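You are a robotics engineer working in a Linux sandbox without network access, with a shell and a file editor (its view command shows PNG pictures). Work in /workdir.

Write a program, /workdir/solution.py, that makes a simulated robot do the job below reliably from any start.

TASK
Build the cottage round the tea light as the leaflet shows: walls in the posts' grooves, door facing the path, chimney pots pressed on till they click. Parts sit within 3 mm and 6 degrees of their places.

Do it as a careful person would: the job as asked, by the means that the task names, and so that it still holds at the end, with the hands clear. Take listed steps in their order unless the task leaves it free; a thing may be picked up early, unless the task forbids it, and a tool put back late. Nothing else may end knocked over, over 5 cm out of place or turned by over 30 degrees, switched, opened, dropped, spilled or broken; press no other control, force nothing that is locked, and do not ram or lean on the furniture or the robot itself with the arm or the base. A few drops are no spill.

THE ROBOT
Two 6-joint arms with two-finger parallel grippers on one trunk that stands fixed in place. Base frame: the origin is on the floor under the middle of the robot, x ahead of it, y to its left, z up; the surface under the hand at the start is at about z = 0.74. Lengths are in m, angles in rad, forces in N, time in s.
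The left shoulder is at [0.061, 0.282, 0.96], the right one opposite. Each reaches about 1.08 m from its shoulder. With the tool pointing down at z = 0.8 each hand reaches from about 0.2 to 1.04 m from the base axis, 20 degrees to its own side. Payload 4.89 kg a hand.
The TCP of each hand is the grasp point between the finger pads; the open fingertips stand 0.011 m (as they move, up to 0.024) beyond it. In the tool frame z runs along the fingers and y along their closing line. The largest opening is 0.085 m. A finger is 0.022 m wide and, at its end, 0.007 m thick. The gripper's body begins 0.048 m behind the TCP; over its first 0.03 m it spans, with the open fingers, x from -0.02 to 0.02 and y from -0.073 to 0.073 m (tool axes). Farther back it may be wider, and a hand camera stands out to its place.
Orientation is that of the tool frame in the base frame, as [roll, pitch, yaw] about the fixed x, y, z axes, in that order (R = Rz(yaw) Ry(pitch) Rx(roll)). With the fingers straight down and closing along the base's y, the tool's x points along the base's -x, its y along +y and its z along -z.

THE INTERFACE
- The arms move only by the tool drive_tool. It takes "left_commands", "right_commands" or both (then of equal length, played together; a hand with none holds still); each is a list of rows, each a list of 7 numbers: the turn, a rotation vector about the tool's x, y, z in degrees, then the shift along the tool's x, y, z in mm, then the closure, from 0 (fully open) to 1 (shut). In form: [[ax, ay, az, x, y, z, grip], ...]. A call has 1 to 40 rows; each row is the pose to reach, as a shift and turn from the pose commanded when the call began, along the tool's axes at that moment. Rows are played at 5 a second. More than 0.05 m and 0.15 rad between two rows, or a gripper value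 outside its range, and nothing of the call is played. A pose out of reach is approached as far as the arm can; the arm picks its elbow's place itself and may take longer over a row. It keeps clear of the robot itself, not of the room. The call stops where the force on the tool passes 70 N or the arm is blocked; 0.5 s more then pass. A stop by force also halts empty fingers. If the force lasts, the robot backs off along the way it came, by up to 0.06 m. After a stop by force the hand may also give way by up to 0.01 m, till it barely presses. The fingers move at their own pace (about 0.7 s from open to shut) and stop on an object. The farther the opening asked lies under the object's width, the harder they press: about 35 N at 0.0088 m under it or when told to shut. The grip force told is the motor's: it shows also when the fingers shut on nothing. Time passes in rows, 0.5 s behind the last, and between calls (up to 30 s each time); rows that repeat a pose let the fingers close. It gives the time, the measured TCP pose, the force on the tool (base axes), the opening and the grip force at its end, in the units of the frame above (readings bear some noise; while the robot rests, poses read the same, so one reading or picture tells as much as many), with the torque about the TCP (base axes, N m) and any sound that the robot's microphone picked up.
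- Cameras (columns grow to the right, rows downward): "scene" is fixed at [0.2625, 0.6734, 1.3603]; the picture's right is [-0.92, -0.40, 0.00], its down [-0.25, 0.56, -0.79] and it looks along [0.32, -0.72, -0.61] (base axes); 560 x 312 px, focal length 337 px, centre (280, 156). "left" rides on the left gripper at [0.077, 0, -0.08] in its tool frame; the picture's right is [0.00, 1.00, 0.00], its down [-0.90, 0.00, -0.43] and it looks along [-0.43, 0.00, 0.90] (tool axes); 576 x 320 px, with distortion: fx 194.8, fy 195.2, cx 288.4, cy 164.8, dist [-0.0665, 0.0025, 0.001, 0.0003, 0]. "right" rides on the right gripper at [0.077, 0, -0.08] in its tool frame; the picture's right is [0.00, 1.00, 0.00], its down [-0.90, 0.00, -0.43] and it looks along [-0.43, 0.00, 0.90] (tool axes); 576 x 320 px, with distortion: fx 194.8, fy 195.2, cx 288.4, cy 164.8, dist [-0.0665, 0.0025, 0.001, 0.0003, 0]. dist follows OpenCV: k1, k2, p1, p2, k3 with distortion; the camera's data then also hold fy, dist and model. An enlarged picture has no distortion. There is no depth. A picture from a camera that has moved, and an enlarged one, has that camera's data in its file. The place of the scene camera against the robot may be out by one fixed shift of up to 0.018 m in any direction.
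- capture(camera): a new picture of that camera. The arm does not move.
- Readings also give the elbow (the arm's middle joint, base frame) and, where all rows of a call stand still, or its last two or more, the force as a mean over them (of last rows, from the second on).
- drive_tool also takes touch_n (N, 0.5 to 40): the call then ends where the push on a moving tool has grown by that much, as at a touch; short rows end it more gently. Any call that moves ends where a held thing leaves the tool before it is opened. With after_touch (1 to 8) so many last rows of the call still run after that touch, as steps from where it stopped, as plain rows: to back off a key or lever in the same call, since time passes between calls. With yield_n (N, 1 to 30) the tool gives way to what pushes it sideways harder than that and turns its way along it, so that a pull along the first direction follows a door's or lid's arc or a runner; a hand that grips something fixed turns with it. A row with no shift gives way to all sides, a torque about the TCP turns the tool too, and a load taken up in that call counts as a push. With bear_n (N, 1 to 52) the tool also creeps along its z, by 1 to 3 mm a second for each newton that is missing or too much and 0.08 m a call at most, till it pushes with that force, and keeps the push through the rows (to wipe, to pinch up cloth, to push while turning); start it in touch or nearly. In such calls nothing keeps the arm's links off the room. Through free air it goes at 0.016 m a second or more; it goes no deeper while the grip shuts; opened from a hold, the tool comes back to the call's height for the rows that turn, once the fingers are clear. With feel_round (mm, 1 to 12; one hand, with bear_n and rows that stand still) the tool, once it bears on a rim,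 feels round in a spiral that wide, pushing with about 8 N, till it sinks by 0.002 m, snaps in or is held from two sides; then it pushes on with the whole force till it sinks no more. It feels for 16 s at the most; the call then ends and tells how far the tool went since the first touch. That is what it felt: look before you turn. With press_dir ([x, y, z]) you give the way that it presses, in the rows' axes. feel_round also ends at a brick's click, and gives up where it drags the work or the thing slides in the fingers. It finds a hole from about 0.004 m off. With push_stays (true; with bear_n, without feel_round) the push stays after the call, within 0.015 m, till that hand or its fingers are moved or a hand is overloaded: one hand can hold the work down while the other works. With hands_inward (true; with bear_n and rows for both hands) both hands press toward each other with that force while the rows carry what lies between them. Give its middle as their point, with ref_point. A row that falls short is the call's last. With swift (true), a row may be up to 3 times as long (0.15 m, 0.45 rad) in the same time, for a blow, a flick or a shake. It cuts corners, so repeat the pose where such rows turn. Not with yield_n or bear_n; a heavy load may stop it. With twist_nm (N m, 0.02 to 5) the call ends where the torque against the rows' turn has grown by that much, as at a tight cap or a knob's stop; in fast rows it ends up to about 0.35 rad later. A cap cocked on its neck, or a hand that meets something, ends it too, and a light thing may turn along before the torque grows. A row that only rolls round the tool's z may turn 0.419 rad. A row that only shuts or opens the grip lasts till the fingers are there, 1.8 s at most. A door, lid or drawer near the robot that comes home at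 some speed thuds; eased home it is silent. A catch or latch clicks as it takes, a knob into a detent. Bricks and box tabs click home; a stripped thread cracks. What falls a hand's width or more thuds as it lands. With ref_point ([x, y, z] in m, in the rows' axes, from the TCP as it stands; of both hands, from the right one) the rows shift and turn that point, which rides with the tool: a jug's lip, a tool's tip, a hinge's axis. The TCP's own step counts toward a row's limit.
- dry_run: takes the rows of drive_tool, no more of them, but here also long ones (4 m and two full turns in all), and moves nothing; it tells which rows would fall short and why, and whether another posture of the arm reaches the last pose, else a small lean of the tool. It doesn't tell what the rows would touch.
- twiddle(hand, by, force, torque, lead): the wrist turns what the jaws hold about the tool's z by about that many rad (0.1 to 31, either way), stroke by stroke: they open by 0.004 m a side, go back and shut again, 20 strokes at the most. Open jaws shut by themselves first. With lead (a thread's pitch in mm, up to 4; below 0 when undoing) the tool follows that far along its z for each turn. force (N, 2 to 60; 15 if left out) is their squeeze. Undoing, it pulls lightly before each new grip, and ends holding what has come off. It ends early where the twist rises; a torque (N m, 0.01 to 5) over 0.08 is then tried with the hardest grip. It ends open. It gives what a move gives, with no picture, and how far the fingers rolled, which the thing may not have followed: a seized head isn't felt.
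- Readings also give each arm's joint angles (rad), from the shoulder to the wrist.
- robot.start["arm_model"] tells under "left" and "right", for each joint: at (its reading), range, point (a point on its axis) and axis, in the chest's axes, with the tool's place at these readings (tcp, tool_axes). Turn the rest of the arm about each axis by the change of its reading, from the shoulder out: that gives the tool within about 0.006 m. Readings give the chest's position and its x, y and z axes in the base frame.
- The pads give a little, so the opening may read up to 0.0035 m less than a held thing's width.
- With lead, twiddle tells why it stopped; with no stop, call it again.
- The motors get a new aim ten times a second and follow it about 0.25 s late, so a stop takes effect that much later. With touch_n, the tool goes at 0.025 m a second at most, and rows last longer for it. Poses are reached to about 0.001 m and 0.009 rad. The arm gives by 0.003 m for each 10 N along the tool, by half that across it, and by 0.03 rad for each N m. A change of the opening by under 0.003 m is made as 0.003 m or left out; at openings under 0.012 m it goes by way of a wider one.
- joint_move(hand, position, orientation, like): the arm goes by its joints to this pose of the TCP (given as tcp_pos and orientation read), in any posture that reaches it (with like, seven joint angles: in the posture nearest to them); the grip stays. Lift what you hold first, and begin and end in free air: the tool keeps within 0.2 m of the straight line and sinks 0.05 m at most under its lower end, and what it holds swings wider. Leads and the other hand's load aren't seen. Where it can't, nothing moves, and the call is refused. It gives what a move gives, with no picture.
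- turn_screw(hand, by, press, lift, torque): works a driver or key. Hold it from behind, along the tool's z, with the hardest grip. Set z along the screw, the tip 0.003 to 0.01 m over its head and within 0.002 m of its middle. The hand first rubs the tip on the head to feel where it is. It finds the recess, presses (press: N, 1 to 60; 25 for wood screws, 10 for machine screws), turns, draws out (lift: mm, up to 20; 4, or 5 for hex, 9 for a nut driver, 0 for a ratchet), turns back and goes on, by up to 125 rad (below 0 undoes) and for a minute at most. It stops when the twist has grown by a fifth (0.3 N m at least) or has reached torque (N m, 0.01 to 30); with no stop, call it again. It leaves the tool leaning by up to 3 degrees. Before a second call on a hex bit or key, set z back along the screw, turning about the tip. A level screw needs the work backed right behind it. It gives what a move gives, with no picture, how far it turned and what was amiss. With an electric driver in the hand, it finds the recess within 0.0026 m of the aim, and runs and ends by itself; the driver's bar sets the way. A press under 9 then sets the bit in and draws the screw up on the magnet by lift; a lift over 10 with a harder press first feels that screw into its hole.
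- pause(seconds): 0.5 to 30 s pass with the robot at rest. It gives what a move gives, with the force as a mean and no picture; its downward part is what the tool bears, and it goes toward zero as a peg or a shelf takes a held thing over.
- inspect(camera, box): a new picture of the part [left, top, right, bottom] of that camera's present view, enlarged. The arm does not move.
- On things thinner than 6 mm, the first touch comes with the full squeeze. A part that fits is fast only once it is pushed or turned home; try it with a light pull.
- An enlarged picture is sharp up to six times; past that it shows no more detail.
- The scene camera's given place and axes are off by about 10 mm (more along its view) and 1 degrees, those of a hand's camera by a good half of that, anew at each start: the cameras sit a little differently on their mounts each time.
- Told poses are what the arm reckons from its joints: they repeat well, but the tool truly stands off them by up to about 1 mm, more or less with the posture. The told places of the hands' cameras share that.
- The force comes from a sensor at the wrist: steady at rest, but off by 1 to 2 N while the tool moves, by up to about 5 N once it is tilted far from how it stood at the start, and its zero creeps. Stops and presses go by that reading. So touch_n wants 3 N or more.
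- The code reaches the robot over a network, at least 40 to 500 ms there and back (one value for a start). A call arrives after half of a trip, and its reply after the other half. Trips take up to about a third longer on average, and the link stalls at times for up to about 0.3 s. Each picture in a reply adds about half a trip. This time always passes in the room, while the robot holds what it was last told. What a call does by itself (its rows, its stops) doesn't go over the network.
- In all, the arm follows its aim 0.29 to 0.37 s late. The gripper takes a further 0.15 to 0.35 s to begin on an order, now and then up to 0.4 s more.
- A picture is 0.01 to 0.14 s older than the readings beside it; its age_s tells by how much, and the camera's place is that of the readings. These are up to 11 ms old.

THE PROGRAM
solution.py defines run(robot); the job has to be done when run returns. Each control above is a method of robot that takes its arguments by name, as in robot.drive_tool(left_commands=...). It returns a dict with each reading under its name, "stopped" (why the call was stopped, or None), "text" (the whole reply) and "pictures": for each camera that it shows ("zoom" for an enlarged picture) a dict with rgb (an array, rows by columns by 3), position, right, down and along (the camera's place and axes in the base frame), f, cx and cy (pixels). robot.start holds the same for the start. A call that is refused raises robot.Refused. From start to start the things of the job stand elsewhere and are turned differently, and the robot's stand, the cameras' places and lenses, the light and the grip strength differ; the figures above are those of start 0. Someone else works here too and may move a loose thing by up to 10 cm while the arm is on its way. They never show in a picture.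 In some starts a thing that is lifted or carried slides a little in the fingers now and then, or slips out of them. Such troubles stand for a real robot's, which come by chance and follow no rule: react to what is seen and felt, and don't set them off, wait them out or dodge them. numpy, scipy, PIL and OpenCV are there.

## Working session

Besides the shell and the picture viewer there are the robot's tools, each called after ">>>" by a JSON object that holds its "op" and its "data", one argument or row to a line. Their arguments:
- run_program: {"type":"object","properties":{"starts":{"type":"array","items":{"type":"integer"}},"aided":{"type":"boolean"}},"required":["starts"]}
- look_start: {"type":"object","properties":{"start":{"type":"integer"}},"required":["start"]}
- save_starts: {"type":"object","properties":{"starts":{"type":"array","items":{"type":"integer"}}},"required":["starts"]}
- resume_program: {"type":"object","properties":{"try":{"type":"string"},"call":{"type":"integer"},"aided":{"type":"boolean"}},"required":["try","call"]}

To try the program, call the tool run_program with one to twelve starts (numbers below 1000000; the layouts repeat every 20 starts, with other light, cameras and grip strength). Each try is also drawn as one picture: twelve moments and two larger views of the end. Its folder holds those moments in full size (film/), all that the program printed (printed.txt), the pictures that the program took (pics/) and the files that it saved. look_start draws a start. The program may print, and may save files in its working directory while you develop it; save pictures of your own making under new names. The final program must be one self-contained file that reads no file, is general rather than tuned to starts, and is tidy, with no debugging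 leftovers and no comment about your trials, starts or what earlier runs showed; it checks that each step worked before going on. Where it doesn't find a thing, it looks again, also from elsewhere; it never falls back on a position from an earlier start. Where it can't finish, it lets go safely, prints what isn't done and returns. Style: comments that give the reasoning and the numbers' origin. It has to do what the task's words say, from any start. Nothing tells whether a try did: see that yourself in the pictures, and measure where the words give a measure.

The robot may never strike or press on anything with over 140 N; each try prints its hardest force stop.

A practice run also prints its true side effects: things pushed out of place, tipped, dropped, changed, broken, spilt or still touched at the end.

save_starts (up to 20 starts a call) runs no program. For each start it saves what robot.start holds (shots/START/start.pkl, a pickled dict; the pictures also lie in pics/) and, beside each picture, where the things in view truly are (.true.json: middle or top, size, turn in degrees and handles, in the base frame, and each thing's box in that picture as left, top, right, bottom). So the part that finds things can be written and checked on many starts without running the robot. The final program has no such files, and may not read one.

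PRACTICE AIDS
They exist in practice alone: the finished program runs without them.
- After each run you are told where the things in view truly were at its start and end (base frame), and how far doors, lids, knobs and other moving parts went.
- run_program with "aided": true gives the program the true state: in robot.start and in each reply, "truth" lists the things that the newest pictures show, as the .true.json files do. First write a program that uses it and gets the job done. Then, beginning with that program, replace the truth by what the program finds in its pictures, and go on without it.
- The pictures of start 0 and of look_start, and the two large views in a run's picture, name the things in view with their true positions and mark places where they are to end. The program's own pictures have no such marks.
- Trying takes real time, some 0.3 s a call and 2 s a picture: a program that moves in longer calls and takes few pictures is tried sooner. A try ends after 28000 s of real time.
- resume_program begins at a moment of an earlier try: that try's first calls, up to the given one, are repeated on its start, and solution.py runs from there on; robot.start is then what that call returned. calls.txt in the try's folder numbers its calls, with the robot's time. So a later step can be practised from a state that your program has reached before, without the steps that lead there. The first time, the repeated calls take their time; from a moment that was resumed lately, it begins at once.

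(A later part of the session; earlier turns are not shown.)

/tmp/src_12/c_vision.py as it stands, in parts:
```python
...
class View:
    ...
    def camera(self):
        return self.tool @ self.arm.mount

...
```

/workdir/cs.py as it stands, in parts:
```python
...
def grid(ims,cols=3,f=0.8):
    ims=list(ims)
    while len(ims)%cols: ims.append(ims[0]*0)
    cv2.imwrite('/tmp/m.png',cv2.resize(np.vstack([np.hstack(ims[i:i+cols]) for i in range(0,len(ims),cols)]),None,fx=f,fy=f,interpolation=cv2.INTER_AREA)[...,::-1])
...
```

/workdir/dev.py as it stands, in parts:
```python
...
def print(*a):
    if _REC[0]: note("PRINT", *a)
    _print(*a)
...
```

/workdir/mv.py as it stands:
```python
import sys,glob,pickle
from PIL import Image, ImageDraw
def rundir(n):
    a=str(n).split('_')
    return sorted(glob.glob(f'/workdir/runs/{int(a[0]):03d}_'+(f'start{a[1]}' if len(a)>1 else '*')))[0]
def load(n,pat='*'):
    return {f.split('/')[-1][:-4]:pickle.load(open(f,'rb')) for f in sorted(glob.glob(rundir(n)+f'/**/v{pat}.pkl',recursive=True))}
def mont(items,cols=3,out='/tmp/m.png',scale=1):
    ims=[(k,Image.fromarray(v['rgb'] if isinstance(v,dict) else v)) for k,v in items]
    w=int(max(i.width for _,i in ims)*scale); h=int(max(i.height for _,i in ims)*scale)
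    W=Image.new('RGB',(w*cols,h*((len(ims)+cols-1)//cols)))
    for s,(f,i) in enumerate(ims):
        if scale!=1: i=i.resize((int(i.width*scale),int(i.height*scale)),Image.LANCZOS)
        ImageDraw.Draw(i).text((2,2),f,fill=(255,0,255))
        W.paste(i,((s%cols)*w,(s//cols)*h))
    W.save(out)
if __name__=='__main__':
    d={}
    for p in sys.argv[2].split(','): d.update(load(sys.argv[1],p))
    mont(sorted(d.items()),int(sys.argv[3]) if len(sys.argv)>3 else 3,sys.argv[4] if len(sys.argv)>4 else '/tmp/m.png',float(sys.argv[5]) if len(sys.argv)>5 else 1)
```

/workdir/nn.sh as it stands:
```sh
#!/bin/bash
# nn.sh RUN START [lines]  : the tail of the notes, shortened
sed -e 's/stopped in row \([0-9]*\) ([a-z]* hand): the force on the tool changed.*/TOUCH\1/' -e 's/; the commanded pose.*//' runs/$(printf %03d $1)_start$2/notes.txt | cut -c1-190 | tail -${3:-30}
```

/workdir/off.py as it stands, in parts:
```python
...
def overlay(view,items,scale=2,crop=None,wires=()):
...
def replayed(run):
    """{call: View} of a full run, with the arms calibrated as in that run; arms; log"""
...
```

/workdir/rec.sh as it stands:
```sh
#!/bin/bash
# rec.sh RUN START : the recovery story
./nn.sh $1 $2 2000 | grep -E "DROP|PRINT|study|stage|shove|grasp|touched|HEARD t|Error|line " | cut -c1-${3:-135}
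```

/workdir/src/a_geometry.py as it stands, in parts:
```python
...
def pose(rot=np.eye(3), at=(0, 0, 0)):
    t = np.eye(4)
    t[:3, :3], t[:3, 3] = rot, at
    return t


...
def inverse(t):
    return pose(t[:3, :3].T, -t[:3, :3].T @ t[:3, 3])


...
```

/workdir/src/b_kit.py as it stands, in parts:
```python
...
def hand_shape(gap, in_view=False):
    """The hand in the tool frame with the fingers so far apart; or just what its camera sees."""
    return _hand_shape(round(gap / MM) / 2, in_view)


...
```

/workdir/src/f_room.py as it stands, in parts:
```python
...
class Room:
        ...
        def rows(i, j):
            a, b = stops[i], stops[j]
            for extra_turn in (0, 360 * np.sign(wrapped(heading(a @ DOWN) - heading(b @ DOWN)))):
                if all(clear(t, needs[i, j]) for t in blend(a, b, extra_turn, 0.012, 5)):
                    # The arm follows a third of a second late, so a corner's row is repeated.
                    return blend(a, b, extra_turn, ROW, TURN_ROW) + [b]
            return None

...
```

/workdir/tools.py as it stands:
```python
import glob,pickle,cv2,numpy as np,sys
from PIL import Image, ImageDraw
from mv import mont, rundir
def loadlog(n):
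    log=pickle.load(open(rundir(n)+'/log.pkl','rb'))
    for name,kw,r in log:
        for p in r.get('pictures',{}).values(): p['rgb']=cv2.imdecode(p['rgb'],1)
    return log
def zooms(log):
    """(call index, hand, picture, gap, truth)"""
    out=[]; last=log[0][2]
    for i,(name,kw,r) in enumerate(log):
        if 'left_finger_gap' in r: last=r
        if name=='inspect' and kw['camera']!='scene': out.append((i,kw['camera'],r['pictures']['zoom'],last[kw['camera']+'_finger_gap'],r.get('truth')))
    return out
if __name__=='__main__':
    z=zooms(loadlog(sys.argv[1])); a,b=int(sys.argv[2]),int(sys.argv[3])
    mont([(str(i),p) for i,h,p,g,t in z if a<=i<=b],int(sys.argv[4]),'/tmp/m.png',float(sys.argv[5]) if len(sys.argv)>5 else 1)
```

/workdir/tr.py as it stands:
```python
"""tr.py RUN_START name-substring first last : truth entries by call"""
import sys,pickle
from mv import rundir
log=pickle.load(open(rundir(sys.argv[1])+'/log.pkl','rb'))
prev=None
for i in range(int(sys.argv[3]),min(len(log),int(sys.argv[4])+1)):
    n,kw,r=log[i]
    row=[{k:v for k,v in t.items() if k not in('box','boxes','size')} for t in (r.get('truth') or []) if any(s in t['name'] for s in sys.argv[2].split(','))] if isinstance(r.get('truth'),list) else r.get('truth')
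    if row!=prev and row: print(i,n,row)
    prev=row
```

```bash
cd /workdir && cat > sv.py <<'EOF'
"""sv.py RUN_START first last [cols scale]: montage of the zoom pictures between those calls"""
import sys,cv2,numpy as np
from tools import loadlog,zooms
from mv import mont
log=loadlog(sys.argv[1]); a=sys.argv[2]
want=[int(x) for x in a.split(',')] if ',' in a else range(int(a),int(sys.argv[3])+1)
rest=sys.argv[3:] if ',' in a else sys.argv[4:]
z=[(f'{i} {h}',p) for i,h,p,g,t in zooms(log) if i in want]
mont(z,int(rest[0]) if rest else 3,'/tmp/m.png',float(rest[1]) if len(rest)>1 else 0.75); print([k for k,_ in z])
EOF
python3 sv.py 17_40 70 100 4 0.66
```

```text
['73 left', '75 left', '77 left', '80 left', '82 left', '84 left', '86 left', '88 left', '90 left', '93 left', '96 left', '98 left', '100 left']
```

View /tmp/m.png

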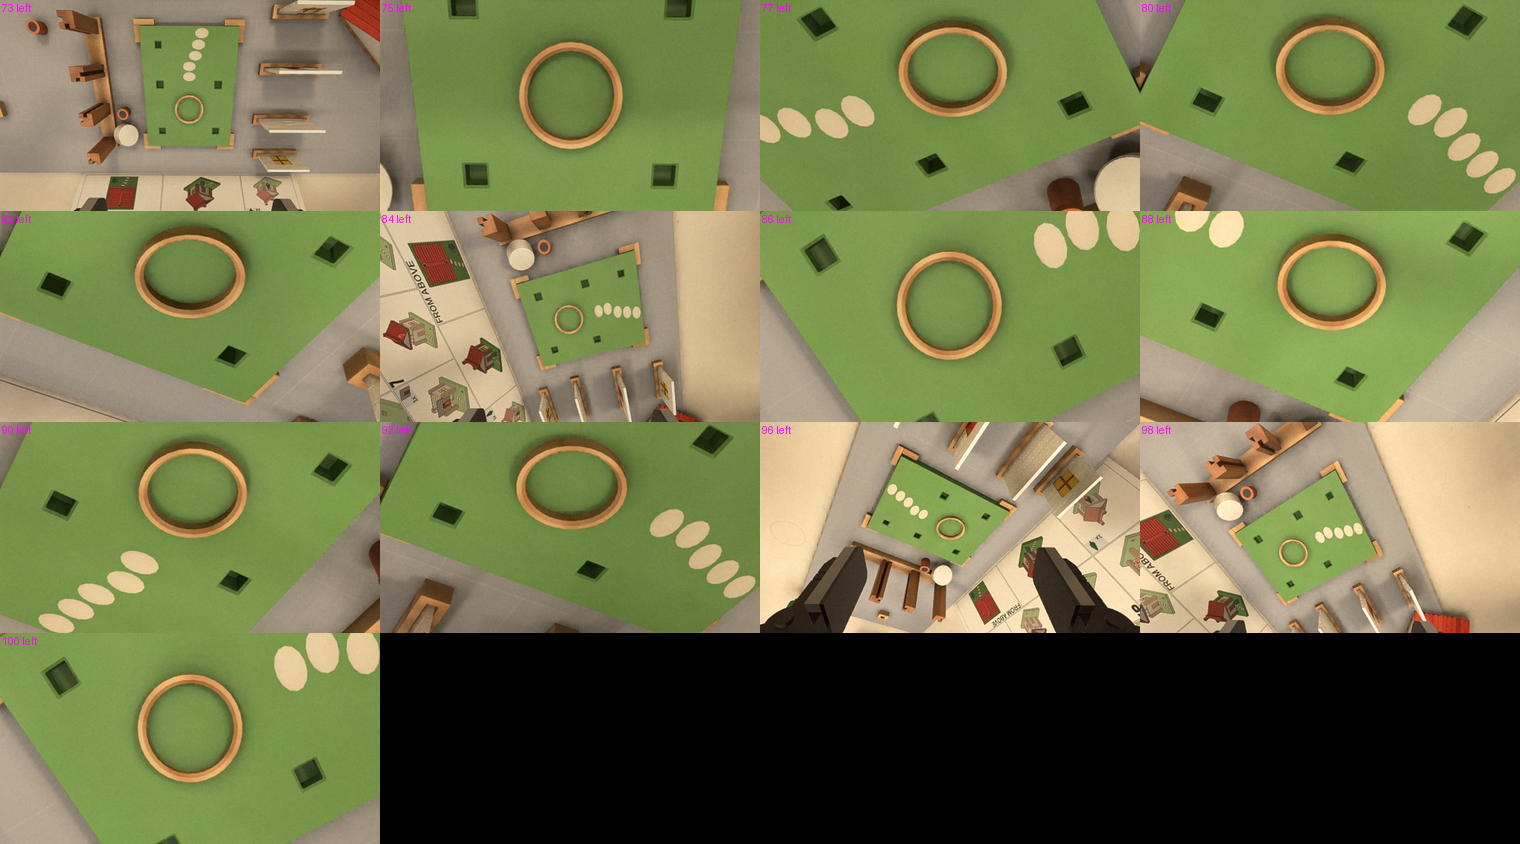

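```bash
cd /workdir && cat > calls.py <<'EOF'
"""calls.py RUN_START first last"""
import sys,pickle,numpy as np
from mv import rundir
log=pickle.load(open(rundir(sys.argv[1])+'/log.pkl','rb'))
for i in range(int(sys.argv[2]),min(len(log),int(sys.argv[3])+1)):
    n,kw,r=log[i]
    if n!='drive_tool': print(i,n,kw.get('camera')); continue
    s='left' if 'left_commands' in kw else 'right'; rows=kw[s+'_commands']
    print(i,s[0],len(rows),np.round(rows[-1],1).tolist(),kw.get('touch_n',''),'->',np.round(r[s+'_tcp_pos'],3).tolist(),np.round(np.degrees(r[s+'_orientation'])).tolist(),'F',r[s+'_wrist_force'],'gap',r[s+'_finger_gap'],(r['stopped'] or '')[:150], r['text'][:200].split('\n')[0][:120] if len(sys.argv)>4 else '')
EOF
python3 calls.py 17_40 585 604 | cut -c1-230; ./rec.sh 17 47 150 | sed -n '/window wall slipped/,$p' | head -24
```

```text
585 l 1 [0.0, 0.0, 0.0, 0.0, 0.0, 0.0, 0.4]  -> [0.5, 0.215, 1.044] [180.0, 25.0, 125.0] F [-1.3, -0.6, -0.2] gap 0.0499  
586 r 23 [-34.5, 8.8, -140.2, 81.8, 36.4, -146.9, 0.0]  -> [0.483, -0.212, 1.018] [170.0, 16.0, -158.0] F [0.1, 0.0, 0.0] gap 0.0851  
587 r 6 [-1.7, -5.7, -31.2, -29.6, 10.9, -20.1, 0.0]  -> [0.502, -0.196, 1.048] [180.0, 25.0, -125.0] F [0.0, -0.5, 0.6] gap 0.0851  
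588 l 27 [-28.7, 52.8, 110.9, -232.9, -416.6, 376.4, 0.4]  -> [0.356, -0.216, 0.89] [166.0, -49.0, 33.0] F [-1.3, -2.1, 1.3] gap 0.0499  
589 inspect left
590 l 27 [28.7, -52.8, -110.9, 361.3, -481.4, 84.2, 0.4]  -> [0.441, 0.369, 1.032] [-172.0, 32.0, 134.0] F [-1.2, -1.6, 0.5] gap 0.0499  
591 l 1 [0.0, 0.0, 0.0, 0.0, 0.0, 0.0, 0.0]  -> [0.441, 0.369, 1.032] [-172.0, 32.0, 134.0] F [-1.2, -1.7, 0.3] gap 0.0851  
592 r 12 [12.0, 23.0, 54.1, 170.7, 33.4, -63.9, 0.0]  -> [0.369, -0.326, 1.033] [180.0, -0.0, 180.0] F [0.1, 0.3, 0.1] gap 0.0851  
593 inspect right
594 r 5 [-0.0, -0.0, -0.0, -33.5, -0.7, 116.0, 0.0]  -> [0.403, -0.326, 0.917] [180.0, -0.0, 180.0] F [-0.1, 0.2, 0.1] gap 0.0851  
595 inspect right
596 r 19 [8.4, -4.8, 119.8, 8.0, 46.8, 32.9, 0.0]  -> [0.395, -0.279, 0.884] [-180.0, 8.0, 60.0] F [0.1, -0.3, 0.0] gap 0.0851  
597 inspect right
598 l 1 [0.0, 0.0, 0.0, 0.0, 0.0, 0.0, 0.4]  -> [0.441, 0.369, 1.032] [-172.0, 32.0, 134.0] F [-0.6, -0.8, 1.0] gap 0.0499  
599 r 23 [-34.5, 8.8, -140.2, 83.4, 41.2, -147.1, 0.0]  -> [0.483, -0.212, 1.019] [169.0, 16.0, -158.0] F [0.0, -0.5, 0.0] gap 0.0851  
600 r 6 [-1.7, -5.7, -31.2, -30.5, 10.3, -20.0, 0.0]  -> [0.501, -0.197, 1.048] [180.0, 25.0, -125.0] F [-0.2, -0.4, -0.2] gap 0.0851  
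601 l 22 [-46.1, -25.1, -55.9, -232.9, -416.6, 376.4, 0.4]  -> [0.356, -0.216, 0.889] [-167.0, 49.0, -148.0] F [-1.2, -1.8, 0.7] gap 0.0499  
602 inspect left
603 l 22 [46.1, 25.1, 55.9, -361.1, 481.7, 84.0, 0.4]  -> [0.44, 0.369, 1.032] [-172.0, 32.0, 134.0] F [-0.1, -0.3, 0.0] gap 0.0499  
604 l 1 [0.0, 0.0, 0.0, 0.0, 0.0, 0.0, 0.0]  -> [0.44, 0.369, 1.032] [-172.0, 32.0, 134.0] F [0.0, -0.6, 0.4] gap 0.0851  
[289 602s] PRINT the window wall slipped out of the fingers; trying again
[305 643s] study window wall <[-35.5, 143.7, 21.6] yaw -90.0 tilt 117.7> 0.96 85 63.43
[307 648s] stage window wall left 17.72 85.0m <[80.0, 317.0, -13.0] yaw 0.0 tilt 90.0>
[326 697s] study window wall <[80.8, 241.6, -12.4] yaw -0.5 tilt 90.2> 0.89 134 131.22
[328 705s] grasp window wall left 17.70 72.0m 34.0m [-20.67, 20.84, 87.79] [-49.38, -49.41, -79.79]
[358 762s] grasp window wall left 3.13 26.0m 0.0m [-10.69, -11.29, -89.39] [-0.01, -14.0, -0.06]
[365 775s] INJECTED DROP window wall 4
[366 778s] PRINT the window wall slipped out of the fingers; trying again
[374 794s] study window wall <[8.1, 216.0, -6.6] yaw 34.3 tilt 83.0> 0.96 143 117.07
[376 800s] stage window wall left 20.79 85.0m <[80.0, 317.0, -13.0] yaw 180.0 tilt 90.0>
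[384 819s] PRINT the fingers did not close on the window wall as they should; trying again
[391 835s] study window wall <[50.3, 151.3, 2.9] yaw 34.8 tilt 97.4> 0.96 144 118.02
[393 841s] grasp window wall left 16.40 85.0m 34.0m [18.67, 12.37, -52.79] [-49.47, -49.35, -79.94]
[416 883s] grasp door wall left 1.15 26.0m 0.0m [-10.81, -11.16, -89.4] [-11.01, -10.98, -89.65]
[424 898s] PRINT the fingers did not close on the door wall as they should; trying again
[479 1016s] PRINT GIVEN UP the door wall is nowhere to be seen
[479 1016s] grasp roof left 1.31 36.0m 0.0m [6.1, -13.1, 49.66] [-0.0, -14.0, -0.0]
[487 1035s] INJECTED DROP roof 2
[488 1038s] PRINT the roof slipped out of the fingers; trying again
[496 1055s] study roof <[-39.1, 314.5, -9.0] yaw 47.8 tilt 0.3> 0.86 98 204.69
[496 1055s] grasp roof left 2.49 36.0m 0.0m [-16.14, -7.14, -131.45] [0.0, -14.0, 0.0]
[518 1101s] grasp chimney pot right 2.04 40.0m 0.0m [-1.89, -13.92, -15.36] [-0.01, -14.0, -0.08]
[546 1150s] grasp chimney pot right 0.98 40.0m 0.0m [-0.0, 0.0, 14.99] [0.0, 0.0, 14.91]
[570 1191s] grasp fir tree right 0.64 50.0m 0.0m [0.69, -13.99, 5.62] [1.83, -13.92, 14.93]
```

```bash
cd /workdir && grep -E "^\[(589|602) " runs/017_start40/notes.txt | cut -c1-160; ./nn.sh 17 47 2000 | awk -F'[[ ]' '$2>=305 && $2<=430' | grep -vE "anchor|post <" | cut -c1-150; python3 tr.py 17_47 'door wall' 300 430 | cut -c1-150
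```

```text
[589 1162s] last look fir tree [0.0, 0.0, 0.0, 0.0, 0.0, 0.0] 0.0m
[589 1162s] PRINT the fir tree has moved; trying again
[602 1196s] last look fir tree [1.28, -0.38, -0.73, 1.17, -4.38, 14.3]m 0.70
[602 1196s] PRINT Not finished: row 1 steps farther than a row can; nothing moved. Not in place: tea light, fir tree.
[305 643s] study window wall <[-35.5, 143.7, 21.6] yaw -90.0 tilt 117.7> 0.96 85 63.43
[307 648s] stage window wall left 17.72 85.0m <[80.0, 317.0, -13.0] yaw 0.0 tilt 90.0>
[310 658s] last look window wall [-0.46, -0.47, -0.75, 1.36, -2.81, -0.07]m 0.94
[313 664s] gripped 66.4m 66.0m [-0.43, -0.56, 0.28]m [1.1, 1.0, 2.3]
[326 697s] study window wall <[80.8, 241.6, -12.4] yaw -0.5 tilt 90.2> 0.89 134 131.22
[328 705s] grasp window wall left 17.70 72.0m 34.0m [-20.67, 20.84, 87.79] [-49.38, -49.41, -79.79]
[332 717s] last look window wall [0.09, 0.35, -0.29, -4.21, 0.76, 1.82]m 0.93
[340 729s] gripped 66.4m 66.0m [0.42, 0.53, -0.07]m [0.5, 0.7, -1.3]
[345 741s] in hand [-0.12, -0.43, 0.27]m [0.31, -0.44, 0.13] 0.83 [0.07, 0.05, 0.1]m
[350 749s] lined up [0.0, -0.0, 0.08] [0.1, 0.3, 0.31]
[351 751s] sink 71.0m 71.7m [0.3, 0.9, -4.1] [-0.42, -0.01, -0.03] None
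[352 754s] sink 34.0m 33.4m [0.8, 0.7, -3.8] [-0.4, 0.04, -0.08] None
[356 757s] sits window wall [0.77, -0.22, -0.69]m [-0.31, 0.04, 0.07] 0.88
[358 762s] grasp window wall left 3.13 26.0m 0.0m [-10.69, -11.29, -89.39] [-0.01, -14.0, -0.06]
[361 767s] last look window wall [-0.19, 0.65, -0.04, 0.32, 9.65, -2.66]m 0.72
[364 773s] gripped 4.0m 4.0m [-0.3, 1.05, -0.96]m [0.6, 0.8, 0.1]
[365 775s] INJECTED DROP window wall 4
[366 778s] PRINT the window wall slipped out of the fingers; trying again
[374 794s] study window wall <[8.1, 216.0, -6.6] yaw 34.3 tilt 83.0> 0.96 143 117.07
[376 800s] stage window wall left 20.79 85.0m <[80.0, 317.0, -13.0] yaw 180.0 tilt 90.0>
[379 809s] last look window wall [-0.53, 0.28, -0.88, 1.13, 2.36, -0.75]m 0.92
[382 815s] gripped 22.4m 74.0m [-0.2, 1.0, -10.22]m [1.1, 1.1, 1.0]
[384 819s] PRINT the fingers did not close on the window wall as they should; trying again
[391 835s] study window wall <[50.3, 151.3, 2.9] yaw 34.8 tilt 97.4> 0.96 144 118.02
[393 841s] grasp window wall left 16.40 85.0m 34.0m [18.67, 12.37, -52.79] [-49.47, -49.35, -79.94]
[396 848s] last look window wall [-0.15, -0.2, -0.39, 1.8, -0.18, -0.85]m 0.94
[399 854s] gripped 66.4m 66.0m [0.13, -0.57, 0.47]m [1.8, 0.1, 1.6]
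[403 862s] in hand [0.62, -1.67, 0.73]m [0.66, 0.57, 0.95] 0.83 [0.07, 0.04, 0.09]m
[408 870s] lined up [0.0, 0.0, 0.08] [0.16, 0.26, -0.02]
[409 872s] sink 71.0m 71.2m [0.3, 1.0, -4.5] [-0.5, 0.02, -0.03] None
[410 875s] sink 34.0m 35.1m [0.6, 1.0, -4.4] [-0.5, 0.02, -0.08] None
[414 878s] sits window wall [0.71, -0.69, -0.69]m [-0.65, 0.06, -0.13] 0.91
[416 883s] grasp door wall left 1.15 26.0m 0.0m [-10.81, -11.16, -89.4] [-11.01, -10.98, -89.65]
[419 888s] last look door wall [-0.0, 0.0, -0.0, -0.0, 0.03, 0.13] 0.58
[422 894s] gripped 6.0m 4.0m [-0.49, 0.01, 0.13]m [2.2, 0.9, -0.6]
[424 898s] PRINT the fingers did not close on the door wall as they should; trying again
300 inspect [{'name': 'door wall', 'centre': [0.788, 0.118, 0.788], 'yaw': -90.0, 'tilt': 5, 'foot_top_z': [0.751, 0.825]}]
314 drive_tool [{'name': 'door wall', 'centre': [0.787, 0.118, 0.788], 'yaw': -90.0, 'tilt': 5, 'foot_top_z': [0.751, 0.825]}]
422 drive_tool [{'name': 'door wall', 'centre': [0.785, 0.118, 0.788], 'yaw': -89.0, 'tilt': 0, 'foot_top_z': [0.751, 0.826]}]
423 drive_tool [{'name': 'door wall', 'centre': [0.785, 0.118, 0.788], 'yaw': -90.0, 'tilt': 0, 'foot_top_z': [0.751, 0.825]}]
```

```bash
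cd /workdir && python3 calls.py 17_47 378 384 | cut -c1-330; python3 calls.py 17_47 313 322 | cut -c1-200; python3 sv.py 17_47 379,419,428,430,432,434 3 0.8
```

```text
378 l 11 [0.5, 6.2, 26.8, 219.4, -106.6, 109.3, 0.0]  -> [0.842, 0.147, 0.806] [173.0, -10.0, 34.0] F [1.2, 1.3, -0.4] gap 0.0852  
379 inspect left
380 l 2 [0.2, -0.0, 0.0, 0.4, -0.4, 0.2, 0.0]  -> [0.843, 0.148, 0.806] [173.0, -10.0, 34.0] F [0.8, 1.0, -0.1] gap 0.0852  
381 l 6 [0.0, 0.0, 0.0, -6.0, -0.0, 28.0, 0.0] 5 -> [0.843, 0.144, 0.778] [173.0, -10.0, 34.0] F [1.0, 1.6, -0.4] gap 0.0852  
382 l 1 [0.0, 0.0, 0.0, 0.0, 0.0, 0.0, 1.0]  -> [0.843, 0.144, 0.788] [173.0, -10.0, 34.0] F [1.1, 1.1, 1.0] gap 0.0224 stopped in row 1 (left hand): the force on the tool passed its limit at 70 N (the readings are from after the stop); the commanded pose is now the mea 
383 l 1 [0.0, 0.0, 0.0, 0.0, 0.0, 0.0, 0.0]  -> [0.843, 0.145, 0.787] [173.0, -10.0, 34.0] F [1.2, 1.2, -0.3] gap 0.0852  
384 l 3 [0.0, 0.0, 0.0, 5.0, 0.0, -28.0, 0.0]  -> [0.841, 0.148, 0.812] [173.0, -10.0, 34.0] F [1.0, 1.2, -0.8] gap 0.0852  
313 l 1 [0.0, 0.0, 0.0, 0.0, 0.0, 0.0, 1.0]  -> [0.744, 0.102, 0.78] [180.0, 14.0, 180.0] F [1.1, 1.0, 2.3] gap 0.0664  
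314 l 5 [0.0, 0.0, 0.0, -6.0, -0.0, -24.0, 1.0]  -> [0.744, 0.103, 0.804] [180.0, 14.0, 180.0] F [0.7, 0.9, -0.6] gap 0.0664  
315 l 23 [0.0, 21.7, -90.6, -147.1, 135.4, 58.2, 1.0]  -> [0.901, 0.237, 0.783] [180.0, -14.0, -90.0] F [0.3, 1.1, -0.7] gap 0.0664  
316 l 9 [0.0, 0.0, 0.0, -7.0, -0.0, 27.0, 1.0] 3.5 -> [0.901, 0.238, 0.771] [180.0, -14.0, -90.0] F [0.3, 0.3, 0.6] gap 0.0664 stopped in row 7 (left hand): the force on the tool changed by as much as
317 l 1 [0.0, 0.0, 0.0, 0.0, 0.0, 0.0, 0.1]  -> [0.901, 0.237, 0.771] [180.0, -14.0, -90.0] F [0.5, 0.5, -0.3] gap 0.0764  
318 l 4 [0.0, 0.0, 0.0, 11.0, 0.0, -44.0, 0.1]  -> [0.901, 0.238, 0.816] [180.0, -14.0, -90.0] F [0.9, 0.7, -1.0] gap 0.0764  
319 l 27 [14.2, -15.5, 145.2, 124.3, 192.5, -200.3, 0.1]  -> [0.707, 0.165, 1.04] [180.0, 25.0, 125.0] F [0.9, 1.4, -1.9] gap 0.0764  
320 l 1 [0.0, 0.0, 0.0, 0.0, 0.0, 0.0, 0.0]  -> [0.708, 0.165, 1.04] [180.0, 25.0, 125.0] F [0.8, 1.6, -1.8] gap 0.0852  
321 l 12 [-13.3, 18.0, -53.6, -19.6, 181.5, 15.6, 0.0]  -> [0.87, 0.249, 1.034] [-179.0, 5.0, -180.0] F [0.5, 0.7, 0.3] gap 0.0852  
322 inspect left
['379 left', '419 left', '428 left', '430 left', '432 left', '434 left']
```

View /tmp/m.png

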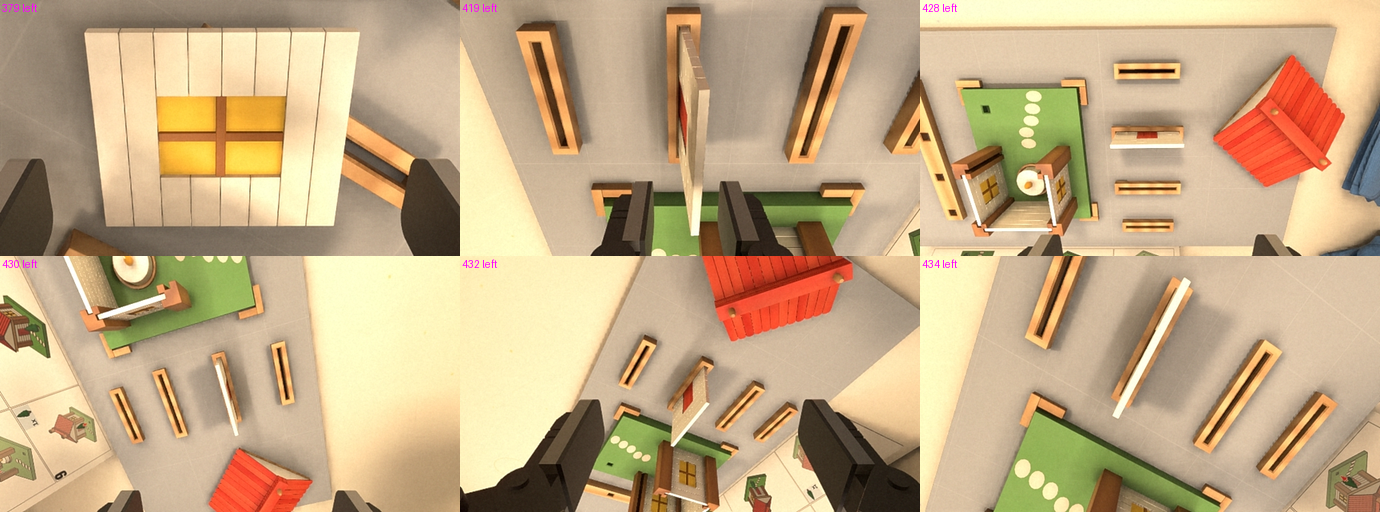

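```bash
cd /workdir && ./rec.sh 17 48 170 | tail -18; ./rec.sh 17 50 170 | tail -32; python3 tr.py 17_50 post 150 278 | tail -1 | cut -c1-700
```

```text
[158 352s] study post <[57.9, -118.1, -5.8] yaw 96.2 tilt 90.1> 0.90 162 3.93
[161 366s] study post <[57.9, -118.1, -6.0] yaw 93.4 tilt 90.0> 0.88 241 18.64
[161 366s] stage post right 13.02 40.0m <[-60.0, -352.0, -6.0] yaw -90.0 tilt 90.0>
[180 420s] study post <[-59.1, -354.4, -6.4] yaw -37.5 tilt 89.8> 0.83 158 23.96
[180 420s] grasp post left 10.75 40.0m 0.0m [-34.92, 35.33, 84.31] [-35.18, -35.18, -84.92]
[182 430s] PRINT no clear way for the left hand; trying again
[182 430s] grasp post left 12.25 40.0m 0.0m [-34.92, 35.33, 84.31] [-35.18, -35.18, -84.92]
[183 431s] PRINT no clear way for the left hand; trying again
[183 431s] grasp post left 13.75 40.0m 0.0m [-34.92, 35.33, 84.31] [-35.18, -35.18, -84.92]
[184 432s] PRINT no clear way for the left hand; trying again
[184 432s] grasp post left 15.25 40.0m 0.0m [-34.92, 35.33, 84.31] [-35.18, -35.18, -84.92]
[185 434s] PRINT no clear way for the left hand; trying again
[185 434s] grasp post left 16.75 40.0m 0.0m [-34.92, 35.33, 84.31] [-35.18, -35.18, -84.92]
[186 435s] PRINT no clear way for the left hand; trying again
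[186 435s] grasp post left 18.25 40.0m 0.0m [-34.92, 35.33, 84.31] [-35.18, -35.18, -84.92]
[187 436s] PRINT no clear way for the left hand; trying again
[187 436s] PRINT GIVEN UP the post could not be put in its place
[187 436s] PRINT Not finished: the post could not be put in its place. Not in place: plain wall, window wall, window wall, door wall, post, post, post, roof, chimney pot,
[92 225s] grasp tea light right 35.6m 59.0m 0.0m [0.0, -0.0, 30.0] [0.0, 0.0, 30.0]
[101 252s] PRINT the tea light slipped out of the fingers; trying again
[109 267s] study tea light <[26.6, -1.1, 0.4] yaw 30.0 tilt 0.4> 0.93 81 inf
[109 267s] grasp post right 0.69 40.0m 0.0m [0.0, 0.0, 90.41] [0.0, 0.0, -0.0]m
[117 284s] INJECTED DROP post 2
[118 286s] PRINT the post slipped out of the fingers; trying again
[126 301s] study post <[66.9, -105.1, -5.8] yaw -106.9 tilt 89.9> 0.85 155 6.86
[129 315s] study post <[66.9, -105.1, -6.1] yaw -106.9 tilt 89.8> 0.85 252 26.82
[129 315s] shove post left <[-25.7, -95.9, 10.8] yaw 90.0 tilt 180.0> [1.0, 0.0, 0.0]
[146 374s] study post <[105.5, -107.6, -6.1] yaw -110.4 tilt 89.6> 0.84 179 5.10
[149 388s] study post <[105.4, -107.7, -5.7] yaw -110.5 tilt 89.8> 0.84 240 18.62
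[149 388s] shove post right <[121.9, -124.2, 23.7] yaw -120.0 tilt 155.0> [-0.87, 0.5, 0.0]
[166 447s] study post <[80.0, -90.4, -5.5] yaw -93.0 tilt 89.9> 0.86 168 14.23
[166 447s] shove post right <[88.2, -111.4, 19.9] yaw -120.0 tilt 155.0> [-0.87, 0.5, 0.0]
[182 495s] study post <[80.4, -89.9, -5.7] yaw -93.9 tilt 90.1> 0.89 182 5.29
[185 509s] study post <[80.4, -89.9, -5.9] yaw -86.9 tilt 89.9> 0.87 250 36.14
[185 509s] shove post right <[-13.5, -91.1, 11.6] yaw -90.0 tilt 155.0> [1.0, 0.0, 0.0]
[200 562s] study post <[80.4, -89.9, -5.5] yaw -86.9 tilt 90.2> 0.87 177 5.25
[203 577s] study post <[80.5, -90.0, -5.9] yaw -86.9 tilt 89.9> 0.87 249 35.88
[203 577s] shove post right <[110.6, -91.2, 11.6] yaw -90.0 tilt 155.0> [-1.0, 0.0, 0.0]
[221 636s] study post <[43.5, -90.5, -6.0] yaw -87.9 tilt 89.7> 0.86 167 0.73
[224 650s] study post <[43.5, -90.6, -6.0] yaw -87.9 tilt 89.7> 0.86 252 34.85
[224 650s] shove post right <[-50.5, -91.2, 11.7] yaw -90.0 tilt 155.0> [1.0, 0.0, 0.0]
[242 709s] study post <[52.3, -91.6, -6.3] yaw -89.0 tilt 89.6> 0.85 164 9.17
[245 723s] study post <[52.4, -91.7, -6.2] yaw -89.1 tilt 89.7> 0.86 245 23.10
[245 723s] shove post right <[57.0, -112.7, 19.6] yaw -120.0 tilt 155.0> [-0.87, 0.5, 0.0]
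[263 781s] study post <[46.3, -80.0, -6.2] yaw -89.9 tilt 89.5> 0.84 156 4.93
[266 794s] study post <[46.3, -80.1, -6.0] yaw -90.0 tilt 89.7> 0.87 232 4.97
[268 806s] study post <[46.2, -80.1, -6.1] yaw -90.0 tilt 89.9> 0.88 311 9.60
[268 806s] shove post right <[-43.8, -80.2, 22.9] yaw 180.0 tilt 180.0> [1.0, 0.0, 0.0]
[278 855s] PRINT GIVEN UP the post could not be put in its place
[278 855s] PRINT Not finished: the post could not be put in its place. Not in place: plain wall, window wall, window wall, door wall, post, post, post, post, roof, chimne
275 drive_tool [{'name': 'grooved corner post', 'centre': [0.63, -0.13, 0.796], 'yaw': -90.0, 'tilt': 0, 'foot_top_z': [0.753, 0.839]}, {'name': 'grooved corner post', 'centre': [0.688, -0.13, 0.796], 'yaw': 1.0, 'tilt': 0, 'foot_top_z': [0.753, 0.839]}, {'name': 'grooved corner post', 'centre': [0.746, -0.13, 0.796], 'yaw': 180.0, 'tilt': 0, 'foot_top_z': [0.753, 0.839]}, {'name': 'grooved corner post', 'centre': [0.748, -0.07, 0.76], 'yaw': -90.0, 'tilt': 90, 'foot_top_z': [0.751, 0.769]}]
```

```bash
cd /workdir && ./rec.sh 17 51 150 | sed -n '/DROP plain/,$p' | cut -c1-140; python3 tr.py 17_51 'plain wall,window wall' 200 560 | grep -v "^$" | awk 'NR%6==0' | tail -3 | cut -c1-420
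```

```text
[198 363s] INJECTED DROP plain wall 1
[199 366s] PRINT the plain wall slipped out of the fingers; trying again
[208 383s] study plain wall <[61.6, 6.5, -9.9] yaw 91.4 tilt 9.6> 0.58 3 2.63
[212 395s] study plain wall <[70.5, 5.1, -0.6] yaw 90.4 tilt 0.5> 0.53 -5 inf
[214 402s] study plain wall <[71.9, 37.8, 26.6] yaw 160.9 tilt 89.9> 0.64 29 10.67
[217 412s] shove plain wall right <[54.0, 0.8, 59.5] yaw 180.0 tilt 180.0> [1.0, 0.0, 0.0]
[234 461s] study plain wall <[69.1, -7.4, 0.2] yaw 90.4 tilt 0.4> 0.58 4 3.52
[238 473s] study plain wall <[66.0, 35.3, 31.1] yaw 52.6 tilt 89.9> 0.46 -27 8.87
[240 479s] study plain wall <[71.8, -36.1, 27.4] yaw -20.9 tilt 90.2> 0.64 28 16.11
[242 485s] study plain wall <[75.9, -3.2, -13.7] yaw 92.1 tilt 2.2> 0.50 -22 73.85
[252 499s] study plain wall <[75.4, -3.0, -0.5] yaw 90.1 tilt 0.3> 0.75 29 9.17
[255 507s] grasp plain wall right 0.90 26.0m 0.0m [0.0, -0.0, -89.95] [-0.0, -0.0, -90.18]
[259 517s] PRINT the plain wall has moved; trying again
[268 539s] study plain wall <[68.2, -37.0, 37.4] yaw 15.0 tilt 89.9> 0.59 6 1.58
[272 551s] study plain wall <[19.9, -1.4, 3.4] yaw -89.2 tilt 102.2> 0.64 13 12.38
[274 557s] study plain wall <[17.9, 3.9, 5.6] yaw -89.9 tilt 95.9> 0.48 -20 inf
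[276 562s] study plain wall <[17.9, -3.6, 4.4] yaw -89.8 tilt 95.0> 0.45 -34 23.75
[284 574s] study plain wall <[75.4, -36.5, 32.5] yaw 165.2 tilt 89.8> 0.77 34 12.92
[287 582s] shove plain wall right <[51.4, 0.5, 57.5] yaw 180.0 tilt 180.0> [1.0, 0.0, 0.0]
[304 628s] study plain wall <[66.5, 35.3, 39.5] yaw -24.6 tilt 90.3> 0.59 7 24.82
[308 641s] study plain wall <[51.1, 37.1, 1.2] yaw -0.0 tilt 90.0> 0.53 -4 2.61
[310 647s] study plain wall <[51.0, 37.3, 0.7] yaw -0.1 tilt 90.3> 0.49 -16 30.42
[312 653s] study plain wall <[50.9, 37.1, -0.2] yaw 0.1 tilt 90.2> 0.52 -10 38.85
[322 667s] study plain wall <[75.7, -2.5, -0.9] yaw 89.8 tilt 0.2> 0.75 28 1.74
[324 673s] study plain wall <[74.0, -36.4, 32.6] yaw 179.3 tilt 90.0> 0.59 9 3.51
[335 701s] study plain wall <[81.1, -3.0, 67.6] yaw -89.8 tilt 165.3> 0.65 14 11.47
[337 707s] study plain wall <[81.2, 1.6, 67.3] yaw -89.9 tilt 172.6> 0.50 -13 10.80
[345 730s] study plain wall <[13.5, 148.6, -0.8] yaw 90.3 tilt 90.1> 0.91 101 58.10
[347 734s] stage plain wall right 20.17 85.0m <[80.0, -203.0, -13.0] yaw 180.0 tilt 90.0>
[361 766s] PRINT the fingers did not close on the plain wall as they should; trying again
[369 784s] study plain wall <[69.0, 37.1, 36.7] yaw 28.1 tilt 89.1> 0.48 -10 5.21
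[377 806s] study plain wall <[14.3, 145.2, -0.8] yaw -89.5 tilt 90.0> 0.95 102 84.34
[379 810s] stage plain wall right 19.11 85.0m <[80.0, -203.0, -13.0] yaw 0.0 tilt 90.0>
[381 820s] PRINT no clear way for the right hand; trying again
[383 824s] stage plain wall right 19.12 85.0m <[80.0, -203.0, -13.0] yaw 0.0 tilt 90.0>
[385 831s] PRINT no clear way for the right hand; trying again
[387 834s] stage plain wall right 19.12 85.0m <[80.0, -203.0, -13.0] yaw 0.0 tilt 90.0>
[389 842s] PRINT no clear way for the right hand; trying again
[391 846s] stage plain wall right 19.12 85.0m <[80.0, -203.0, -13.0] yaw 180.0 tilt 90.0>
[393 854s] PRINT no clear way for the right hand; trying again
[393 854s] PRINT GIVEN UP the plain wall could not be put in its place
[395 857s] grasp window wall left 1.79 26.0m 0.0m [-10.75, -11.24, -89.55] [0.01, -14.0, 0.07]
[401 867s] INJECTED DROP window wall 3
[402 870s] PRINT the window wall slipped out of the fingers; trying again
[410 884s] study window wall <[-109.6, 157.7, 59.1] yaw 90.0 tilt 179.9> 0.85 89 72.32
[412 888s] grasp window wall left 2.04 26.0m 0.0m [10.99, -10.99, 89.49] [0.01, -14.0, 0.1]
[437 930s] grasp window wall left 1.37 26.0m 0.0m [-10.78, -11.2, -89.58] [-0.04, -14.0, -0.29]
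[444 944s] INJECTED DROP window wall 5
[445 946s] PRINT the window wall slipped out of the fingers; trying again
[512 1082s] PRINT GIVEN UP the window wall is nowhere to be seen
[515 1088s] grasp door wall left 0.50 26.0m 0.0m [0.14, -0.14, -89.99] [0.0, 0.0, -89.53]
[522 1100s] INJECTED DROP door wall 2
[523 1102s] PRINT the door wall slipped out of the fingers; trying again
[546 1149s] study door wall <[-27.2, 122.4, -0.4] yaw 17.1 tilt 90.1> 0.72 49 13.74
[548 1153s] grasp door wall left 12.02 85.0m 28.0m [-41.98, 30.78, 100.79] [0.15, -45.0, 0.36]
[574 1193s] grasp roof left 1.34 36.0m 0.0m [-6.58, -12.95, -53.63] [0.0, -14.0, 0.0]
[581 1206s] INJECTED DROP roof 5
[582 1210s] PRINT the roof slipped out of the fingers; trying again
[590 1224s] study roof <[-7.4, 251.3, -3.1] yaw 141.0 tilt 5.5> 0.91 120 198.59
[590 1224s] grasp roof left 3.90 36.0m 0.0m [-10.08, -11.66, -38.13] [0.0, -14.0, 0.0]
[611 1258s] grasp chimney pot right 9.20 40.0m 0.0m [-7.37, -52.65, -14.77] [24.31, 31.42, -72.65]
[620 1277s] INJECTED DROP chimney pot 11
[621 1281s] HEARD thud
[621 1281s] PRINT the chimney pot slipped out of the fingers; trying again
[629 1298s] study chimney pot <[-116.1, -108.3, -5.4] yaw 39.9 tilt 90.0> 0.74 56 39.12
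[629 1298s] grasp chimney pot right 10.71 40.0m 0.0m [11.58, 24.78, -49.2] [-0.25, -63.5, -0.4]
[663 1350s] grasp chimney pot right 0.97 40.0m 0.0m [-0.0, -0.0, -9.92]m [0.0, 0.0, -0.45]
[670 1363s] INJECTED DROP chimney pot 6
[671 1366s] HEARD thud
[671 1366s] PRINT the chimney pot slipped out of the fingers; trying again
[679 1381s] study chimney pot <[-19.2, -126.7, -6.8] yaw 0.2 tilt 87.8> 0.71 42 37.00
[682 1393s] study chimney pot <[-19.3, -127.0, -5.9] yaw -90.1 tilt 89.7> 0.67 46 40.45
[684 1402s] study chimney pot <[-19.3, -127.0, -5.7] yaw 0.1 tilt 89.7> 0.72 89 83.98
[684 1402s] shove chimney pot right <[-41.4, -116.3, 23.4] yaw 180.0 tilt 180.0> [1.0, 0.0, 0.0]
[698 1463s] study chimney pot <[-19.2, -126.6, -6.6] yaw -90.1 tilt 87.5> 0.71 43 41.27
[701 1475s] study chimney pot <[-19.3, -126.8, -6.0] yaw -90.1 tilt 89.2> 0.69 52 53.20
[701 1475s] shove chimney pot right <[2.7, -116.1, 23.0] yaw 180.0 tilt 180.0> [-1.0, 0.0, 0.0]
[716 1540s] study chimney pot <[-19.2, -126.7, -6.7] yaw 0.0 tilt 87.7> 0.71 44 41.57
[719 1552s] study chimney pot <[-19.3, -126.9, -6.0] yaw -90.2 tilt 89.3> 0.69 52 49.84
[719 1552s] shove chimney pot right <[-41.3, -116.2, 23.1] yaw 180.0 tilt 180.0> [1.0, 0.0, 0.0]
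[734 1618s] study chimney pot <[-19.2, -126.8, -6.5] yaw 0.0 tilt 87.6> 0.73 46 43.45
[734 1618s] shove chimney pot right <[2.8, -116.0, 22.7] yaw 180.0 tilt 180.0> [-1.0, 0.0, 0.0]
[748 1678s] study chimney pot <[-19.1, -126.8, -5.9] yaw 0.1 tilt 88.5> 0.67 31 25.93
[751 1690s] study chimney pot <[-19.1, -126.9, -5.8] yaw -90.1 tilt 89.4> 0.70 55 62.41
[751 1690s] shove chimney pot right <[-41.1, -116.2, 23.1] yaw 180.0 tilt 180.0> [1.0, 0.0, 0.0]
[766 1756s] study chimney pot <[-19.3, -127.0, -6.4] yaw -90.2 tilt 87.7> 0.71 43 38.66
[769 1767s] study chimney pot <[-19.3, -127.2, -6.0] yaw -90.2 tilt 89.3> 0.70 53 48.53
[769 1767s] shove chimney pot right <[2.7, -116.5, 23.1] yaw 180.0 tilt 180.0> [-1.0, 0.0, 0.0]
[784 1833s] study chimney pot <[-19.2, -126.8, -6.6] yaw -0.1 tilt 87.7> 0.74 51 46.86
[784 1833s] shove chimney pot right <[2.8, -116.0, 22.6] yaw 180.0 tilt 180.0> [-1.0, 0.0, 0.0]
[798 1894s] study chimney pot <[-19.1, -126.8, -6.3] yaw 0.2 tilt 87.3> 0.71 43 37.62
[801 1906s] study chimney pot <[-19.2, -127.1, -5.6] yaw -90.1 tilt 89.2> 0.69 53 49.94
[801 1906s] shove chimney pot right <[-41.2, -116.4, 23.4] yaw 180.0 tilt 180.0> [1.0, 0.0, 0.0]
[812 1963s] PRINT GIVEN UP the chimney pot could not be put in its place
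[812 1963s] grasp fir tree right 10.42 50.0m 0.0m [15.5, -52.45, 30.43] [-61.4, 25.43, 123.16]
[819 1975s] INJECTED DROP fir tree 4
[820 1978s] PRINT the fir tree slipped out of the fingers; trying again
[828 1993s] study fir tree <[-208.6, -76.5, -7.9] yaw -48.3 tilt 106.9> 0.83 58 83.08
[828 1993s] grasp fir tree right 10.58 50.0m 0.0m [57.96, 30.29, -113.79] [-6.94, -52.69, -13.91]
[847 2030s] PRINT The cottage is built.
420 drive_tool [{'name': 'plain wall', 'centre': [0.821, 0.056, 0.765], 'yaw': -90.0, 'tilt': 90, 'foot_top_z': [0.763, 0.767]}, {'name': 'window wall', 'centre': [0.66, 0.068, 0.813], 'yaw': -90.0, 'tilt': 0, 'foot_top_z': [0.776, 0.85]}, {'name': 'window wall', 'centre': [0.88, 0.068, 0.788], 'yaw': -90.0, 'tilt': 0, 'foot_top_z': [0.751, 0.825]}]
428 drive_tool [{'name': 'plain wall', 'centre': [0.821, 0.056, 0.765], 'yaw': -90.0, 'tilt': 90, 'foot_top_z': [0.763, 0.767]}, {'name': 'window wall', 'centre': [0.796, -0.136, 0.881], 'yaw': 180.0, 'tilt': 0, 'foot_top_z': [0.843, 0.918]}, {'name': 'window wall', 'centre': [0.88, 0.068, 0.788], 'yaw': -90.0, 'tilt': 0, 'foot_top_z': [0.751, 0.825]}]
523 drive_tool [{'name': 'plain wall', 'centre': [0.818, 0.057, 0.765], 'yaw': -90.0, 'tilt': 90, 'foot_top_z': [0.763, 0.767]}, {'name': 'window wall', 'centre': [0.797, -0.136, 0.803], 'yaw': -180.0, 'tilt': 0, 'foot_top_z': [0.766, 0.84]}, {'name': 'window wall', 'centre': [0.856, -0.06, 0.797], 'yaw': 80.0, 'tilt': 131, 'foot_top_z': [0.75, 0.843]}]
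```

```bash
cd /workdir && python3 calls.py 17_51 685 692 | cut -c1-220; python3 tr.py 17_51 'chimney' 684 720 | cut -c1-300 | head -5;  python3 sv.py 17_51 679,682,684,448,450,452 3 0.8
```

```text
685 r 17 [-29.1, -8.1, -80.0, -87.2, -122.7, -143.5, 0.0]  -> [0.657, -0.291, 1.049] [-180.0, 25.0, -125.0] F [0.1, -0.2, -2.0] gap 0.0851  
686 r 1 [0.0, 0.0, 0.0, 0.0, 0.0, 0.0, 1.0]  -> [0.657, -0.291, 1.049] [-180.0, 25.0, -125.0] F [-0.2, 0.0, -2.1] gap 0.0  
687 r 15 [12.0, 23.0, 54.1, -9.6, -10.2, 241.8, 1.0]  -> [0.729, -0.206, 0.833] [180.0, 0.0, -180.0] F [-0.4, 0.2, -0.1] gap 0.0  
688 r 2 [0.2, -0.0, 0.2, -0.3, 0.2, -0.5, 1.0]  -> [0.729, -0.206, 0.834] [180.0, 0.0, -180.0] F [0.3, 0.0, -0.3] gap 0.0  
689 r 9 [0.0, 0.0, 0.0, 0.0, 0.0, 45.0, 1.0] 4 -> [0.729, -0.206, 0.792] [-180.0, 0.0, 180.0] F [-0.4, 0.0, 0.4] gap 0.0 stopped in row 9 (right hand): the force on the tool changed by as much as was asked; the commanded
690 r 4 [0.0, 0.0, 0.0, -0.0, -0.0, -45.0, 1.0]  -> [0.729, -0.206, 0.837] [-180.0, 0.0, 180.0] F [-0.1, 0.2, -0.4] gap 0.0  
691 r 15 [-12.2, -22.9, -54.4, 70.9, -85.5, -212.0, 1.0]  -> [0.658, -0.291, 1.049] [180.0, 25.0, -125.0] F [0.0, 0.5, -2.3] gap 0.0  
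692 r 1 [0.0, 0.0, 0.0, 0.0, 0.0, 0.0, 0.0]  -> [0.658, -0.291, 1.049] [180.0, 25.0, -125.0] F [0.1, 0.6, -2.1] gap 0.0851  
684 inspect [{'name': 'chimney pot', 'centre': [0.751, -0.206, 0.76], 'yaw': 0.0, 'tilt': 90, 'foot_top_z': [0.747, 0.773]}, {'name': 'chimney pot', 'centre': [0.841, -0.09, 0.91], 'yaw': -166.0, 'tilt': 0, 'foot_top_z': [0.899, 0.921]}]
689 drive_tool [{'name': 'chimney pot', 'centre': [0.751, -0.206, 0.76], 'yaw': 0.0, 'tilt': 90, 'foot_top_z': [0.747, 0.773]}, {'name': 'chimney pot', 'centre': [0.841, -0.086, 0.91], 'yaw': -166.0, 'tilt': 0, 'foot_top_z': [0.898, 0.921]}]
690 drive_tool [{'name': 'chimney pot', 'centre': [0.751, -0.206, 0.76], 'yaw': 0.0, 'tilt': 90, 'foot_top_z': [0.747, 0.773]}, {'name': 'chimney pot', 'centre': [0.841, -0.089, 0.909], 'yaw': -166.0, 'tilt': 0, 'foot_top_z': [0.898, 0.92]}]
707 drive_tool [{'name': 'chimney pot', 'centre': [0.751, -0.206, 0.76], 'yaw': 0.0, 'tilt': 90, 'foot_top_z': [0.747, 0.773]}, {'name': 'chimney pot', 'centre': [0.841, -0.086, 0.91], 'yaw': -166.0, 'tilt': 0, 'foot_top_z': [0.898, 0.921]}]
708 drive_tool [{'name': 'chimney pot', 'centre': [0.751, -0.206, 0.76], 'yaw': 0.0, 'tilt': 90, 'foot_top_z': [0.747, 0.773]}, {'name': 'chimney pot', 'centre': [0.841, -0.089, 0.91], 'yaw': -166.0, 'tilt': 0, 'foot_top_z': [0.898, 0.921]}]
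['679 right', '682 right', '684 right']
```

View /tmp/m.png

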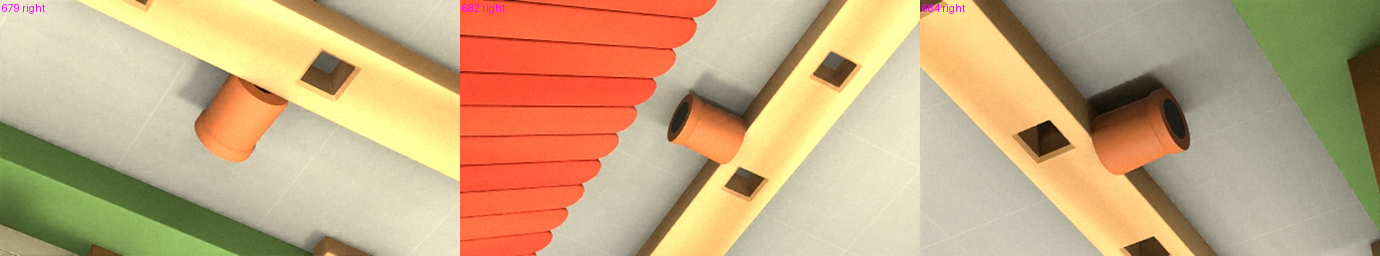

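```bash
cd /workdir && cat > t11.py <<'EOF'
from cs import *
V,arms,log=replayed('17_40')
ims=[V[589].rgb.astype(np.uint8),V[602].rgb.astype(np.uint8)]
# views of the other hand with small gaps
V,arms,log=replayed('16_20')
from tools import zooms
got=0
for i,v in V.items():
    r=log[i-2][2] if log[i-1][0]=='inspect' else None
    if r and i>180 and 'left_tcp_pos' in r:
        o='left' if v.arm.side=='right' else 'right'
        if r[o+'_finger_gap']<0.016:
            t=arms[o].frame@pose(Rotation.from_euler('xyz',r[o+'_orientation']).as_matrix(),r[o+'_tcp_pos'])
            print(i,o,r[o+'_finger_gap'],np.round(inverse(t)@v.camera[:,3],2))
            if got<4: ims.append(overlay(v,[],1,wires=[(hand_shape(r[o+'_finger_gap']),t)]))
            got+=1
grid(ims,3,0.9)
EOF
python3 t11.py
```

```text
192 left 0.014 [-0.29 -0.24 -0.2   1.  ]
204 left 0.004 [ 0.21 -0.24 -0.16  1.  ]
214 left 0.014 [ 0.21 -0.24 -0.2   1.  ]
226 left 0.004 [ 0.2  -0.34 -0.16  1.  ]
238 left 0.014 [ 0.2  -0.34 -0.2   1.  ]
250 left 0.004 [-0.29 -0.17 -0.16  1.  ]
261 left 0.014 [-0.29 -0.16 -0.2   1.  ]
271 left 0.014 [ 0.2  -0.29 -0.16  1.  ]
```

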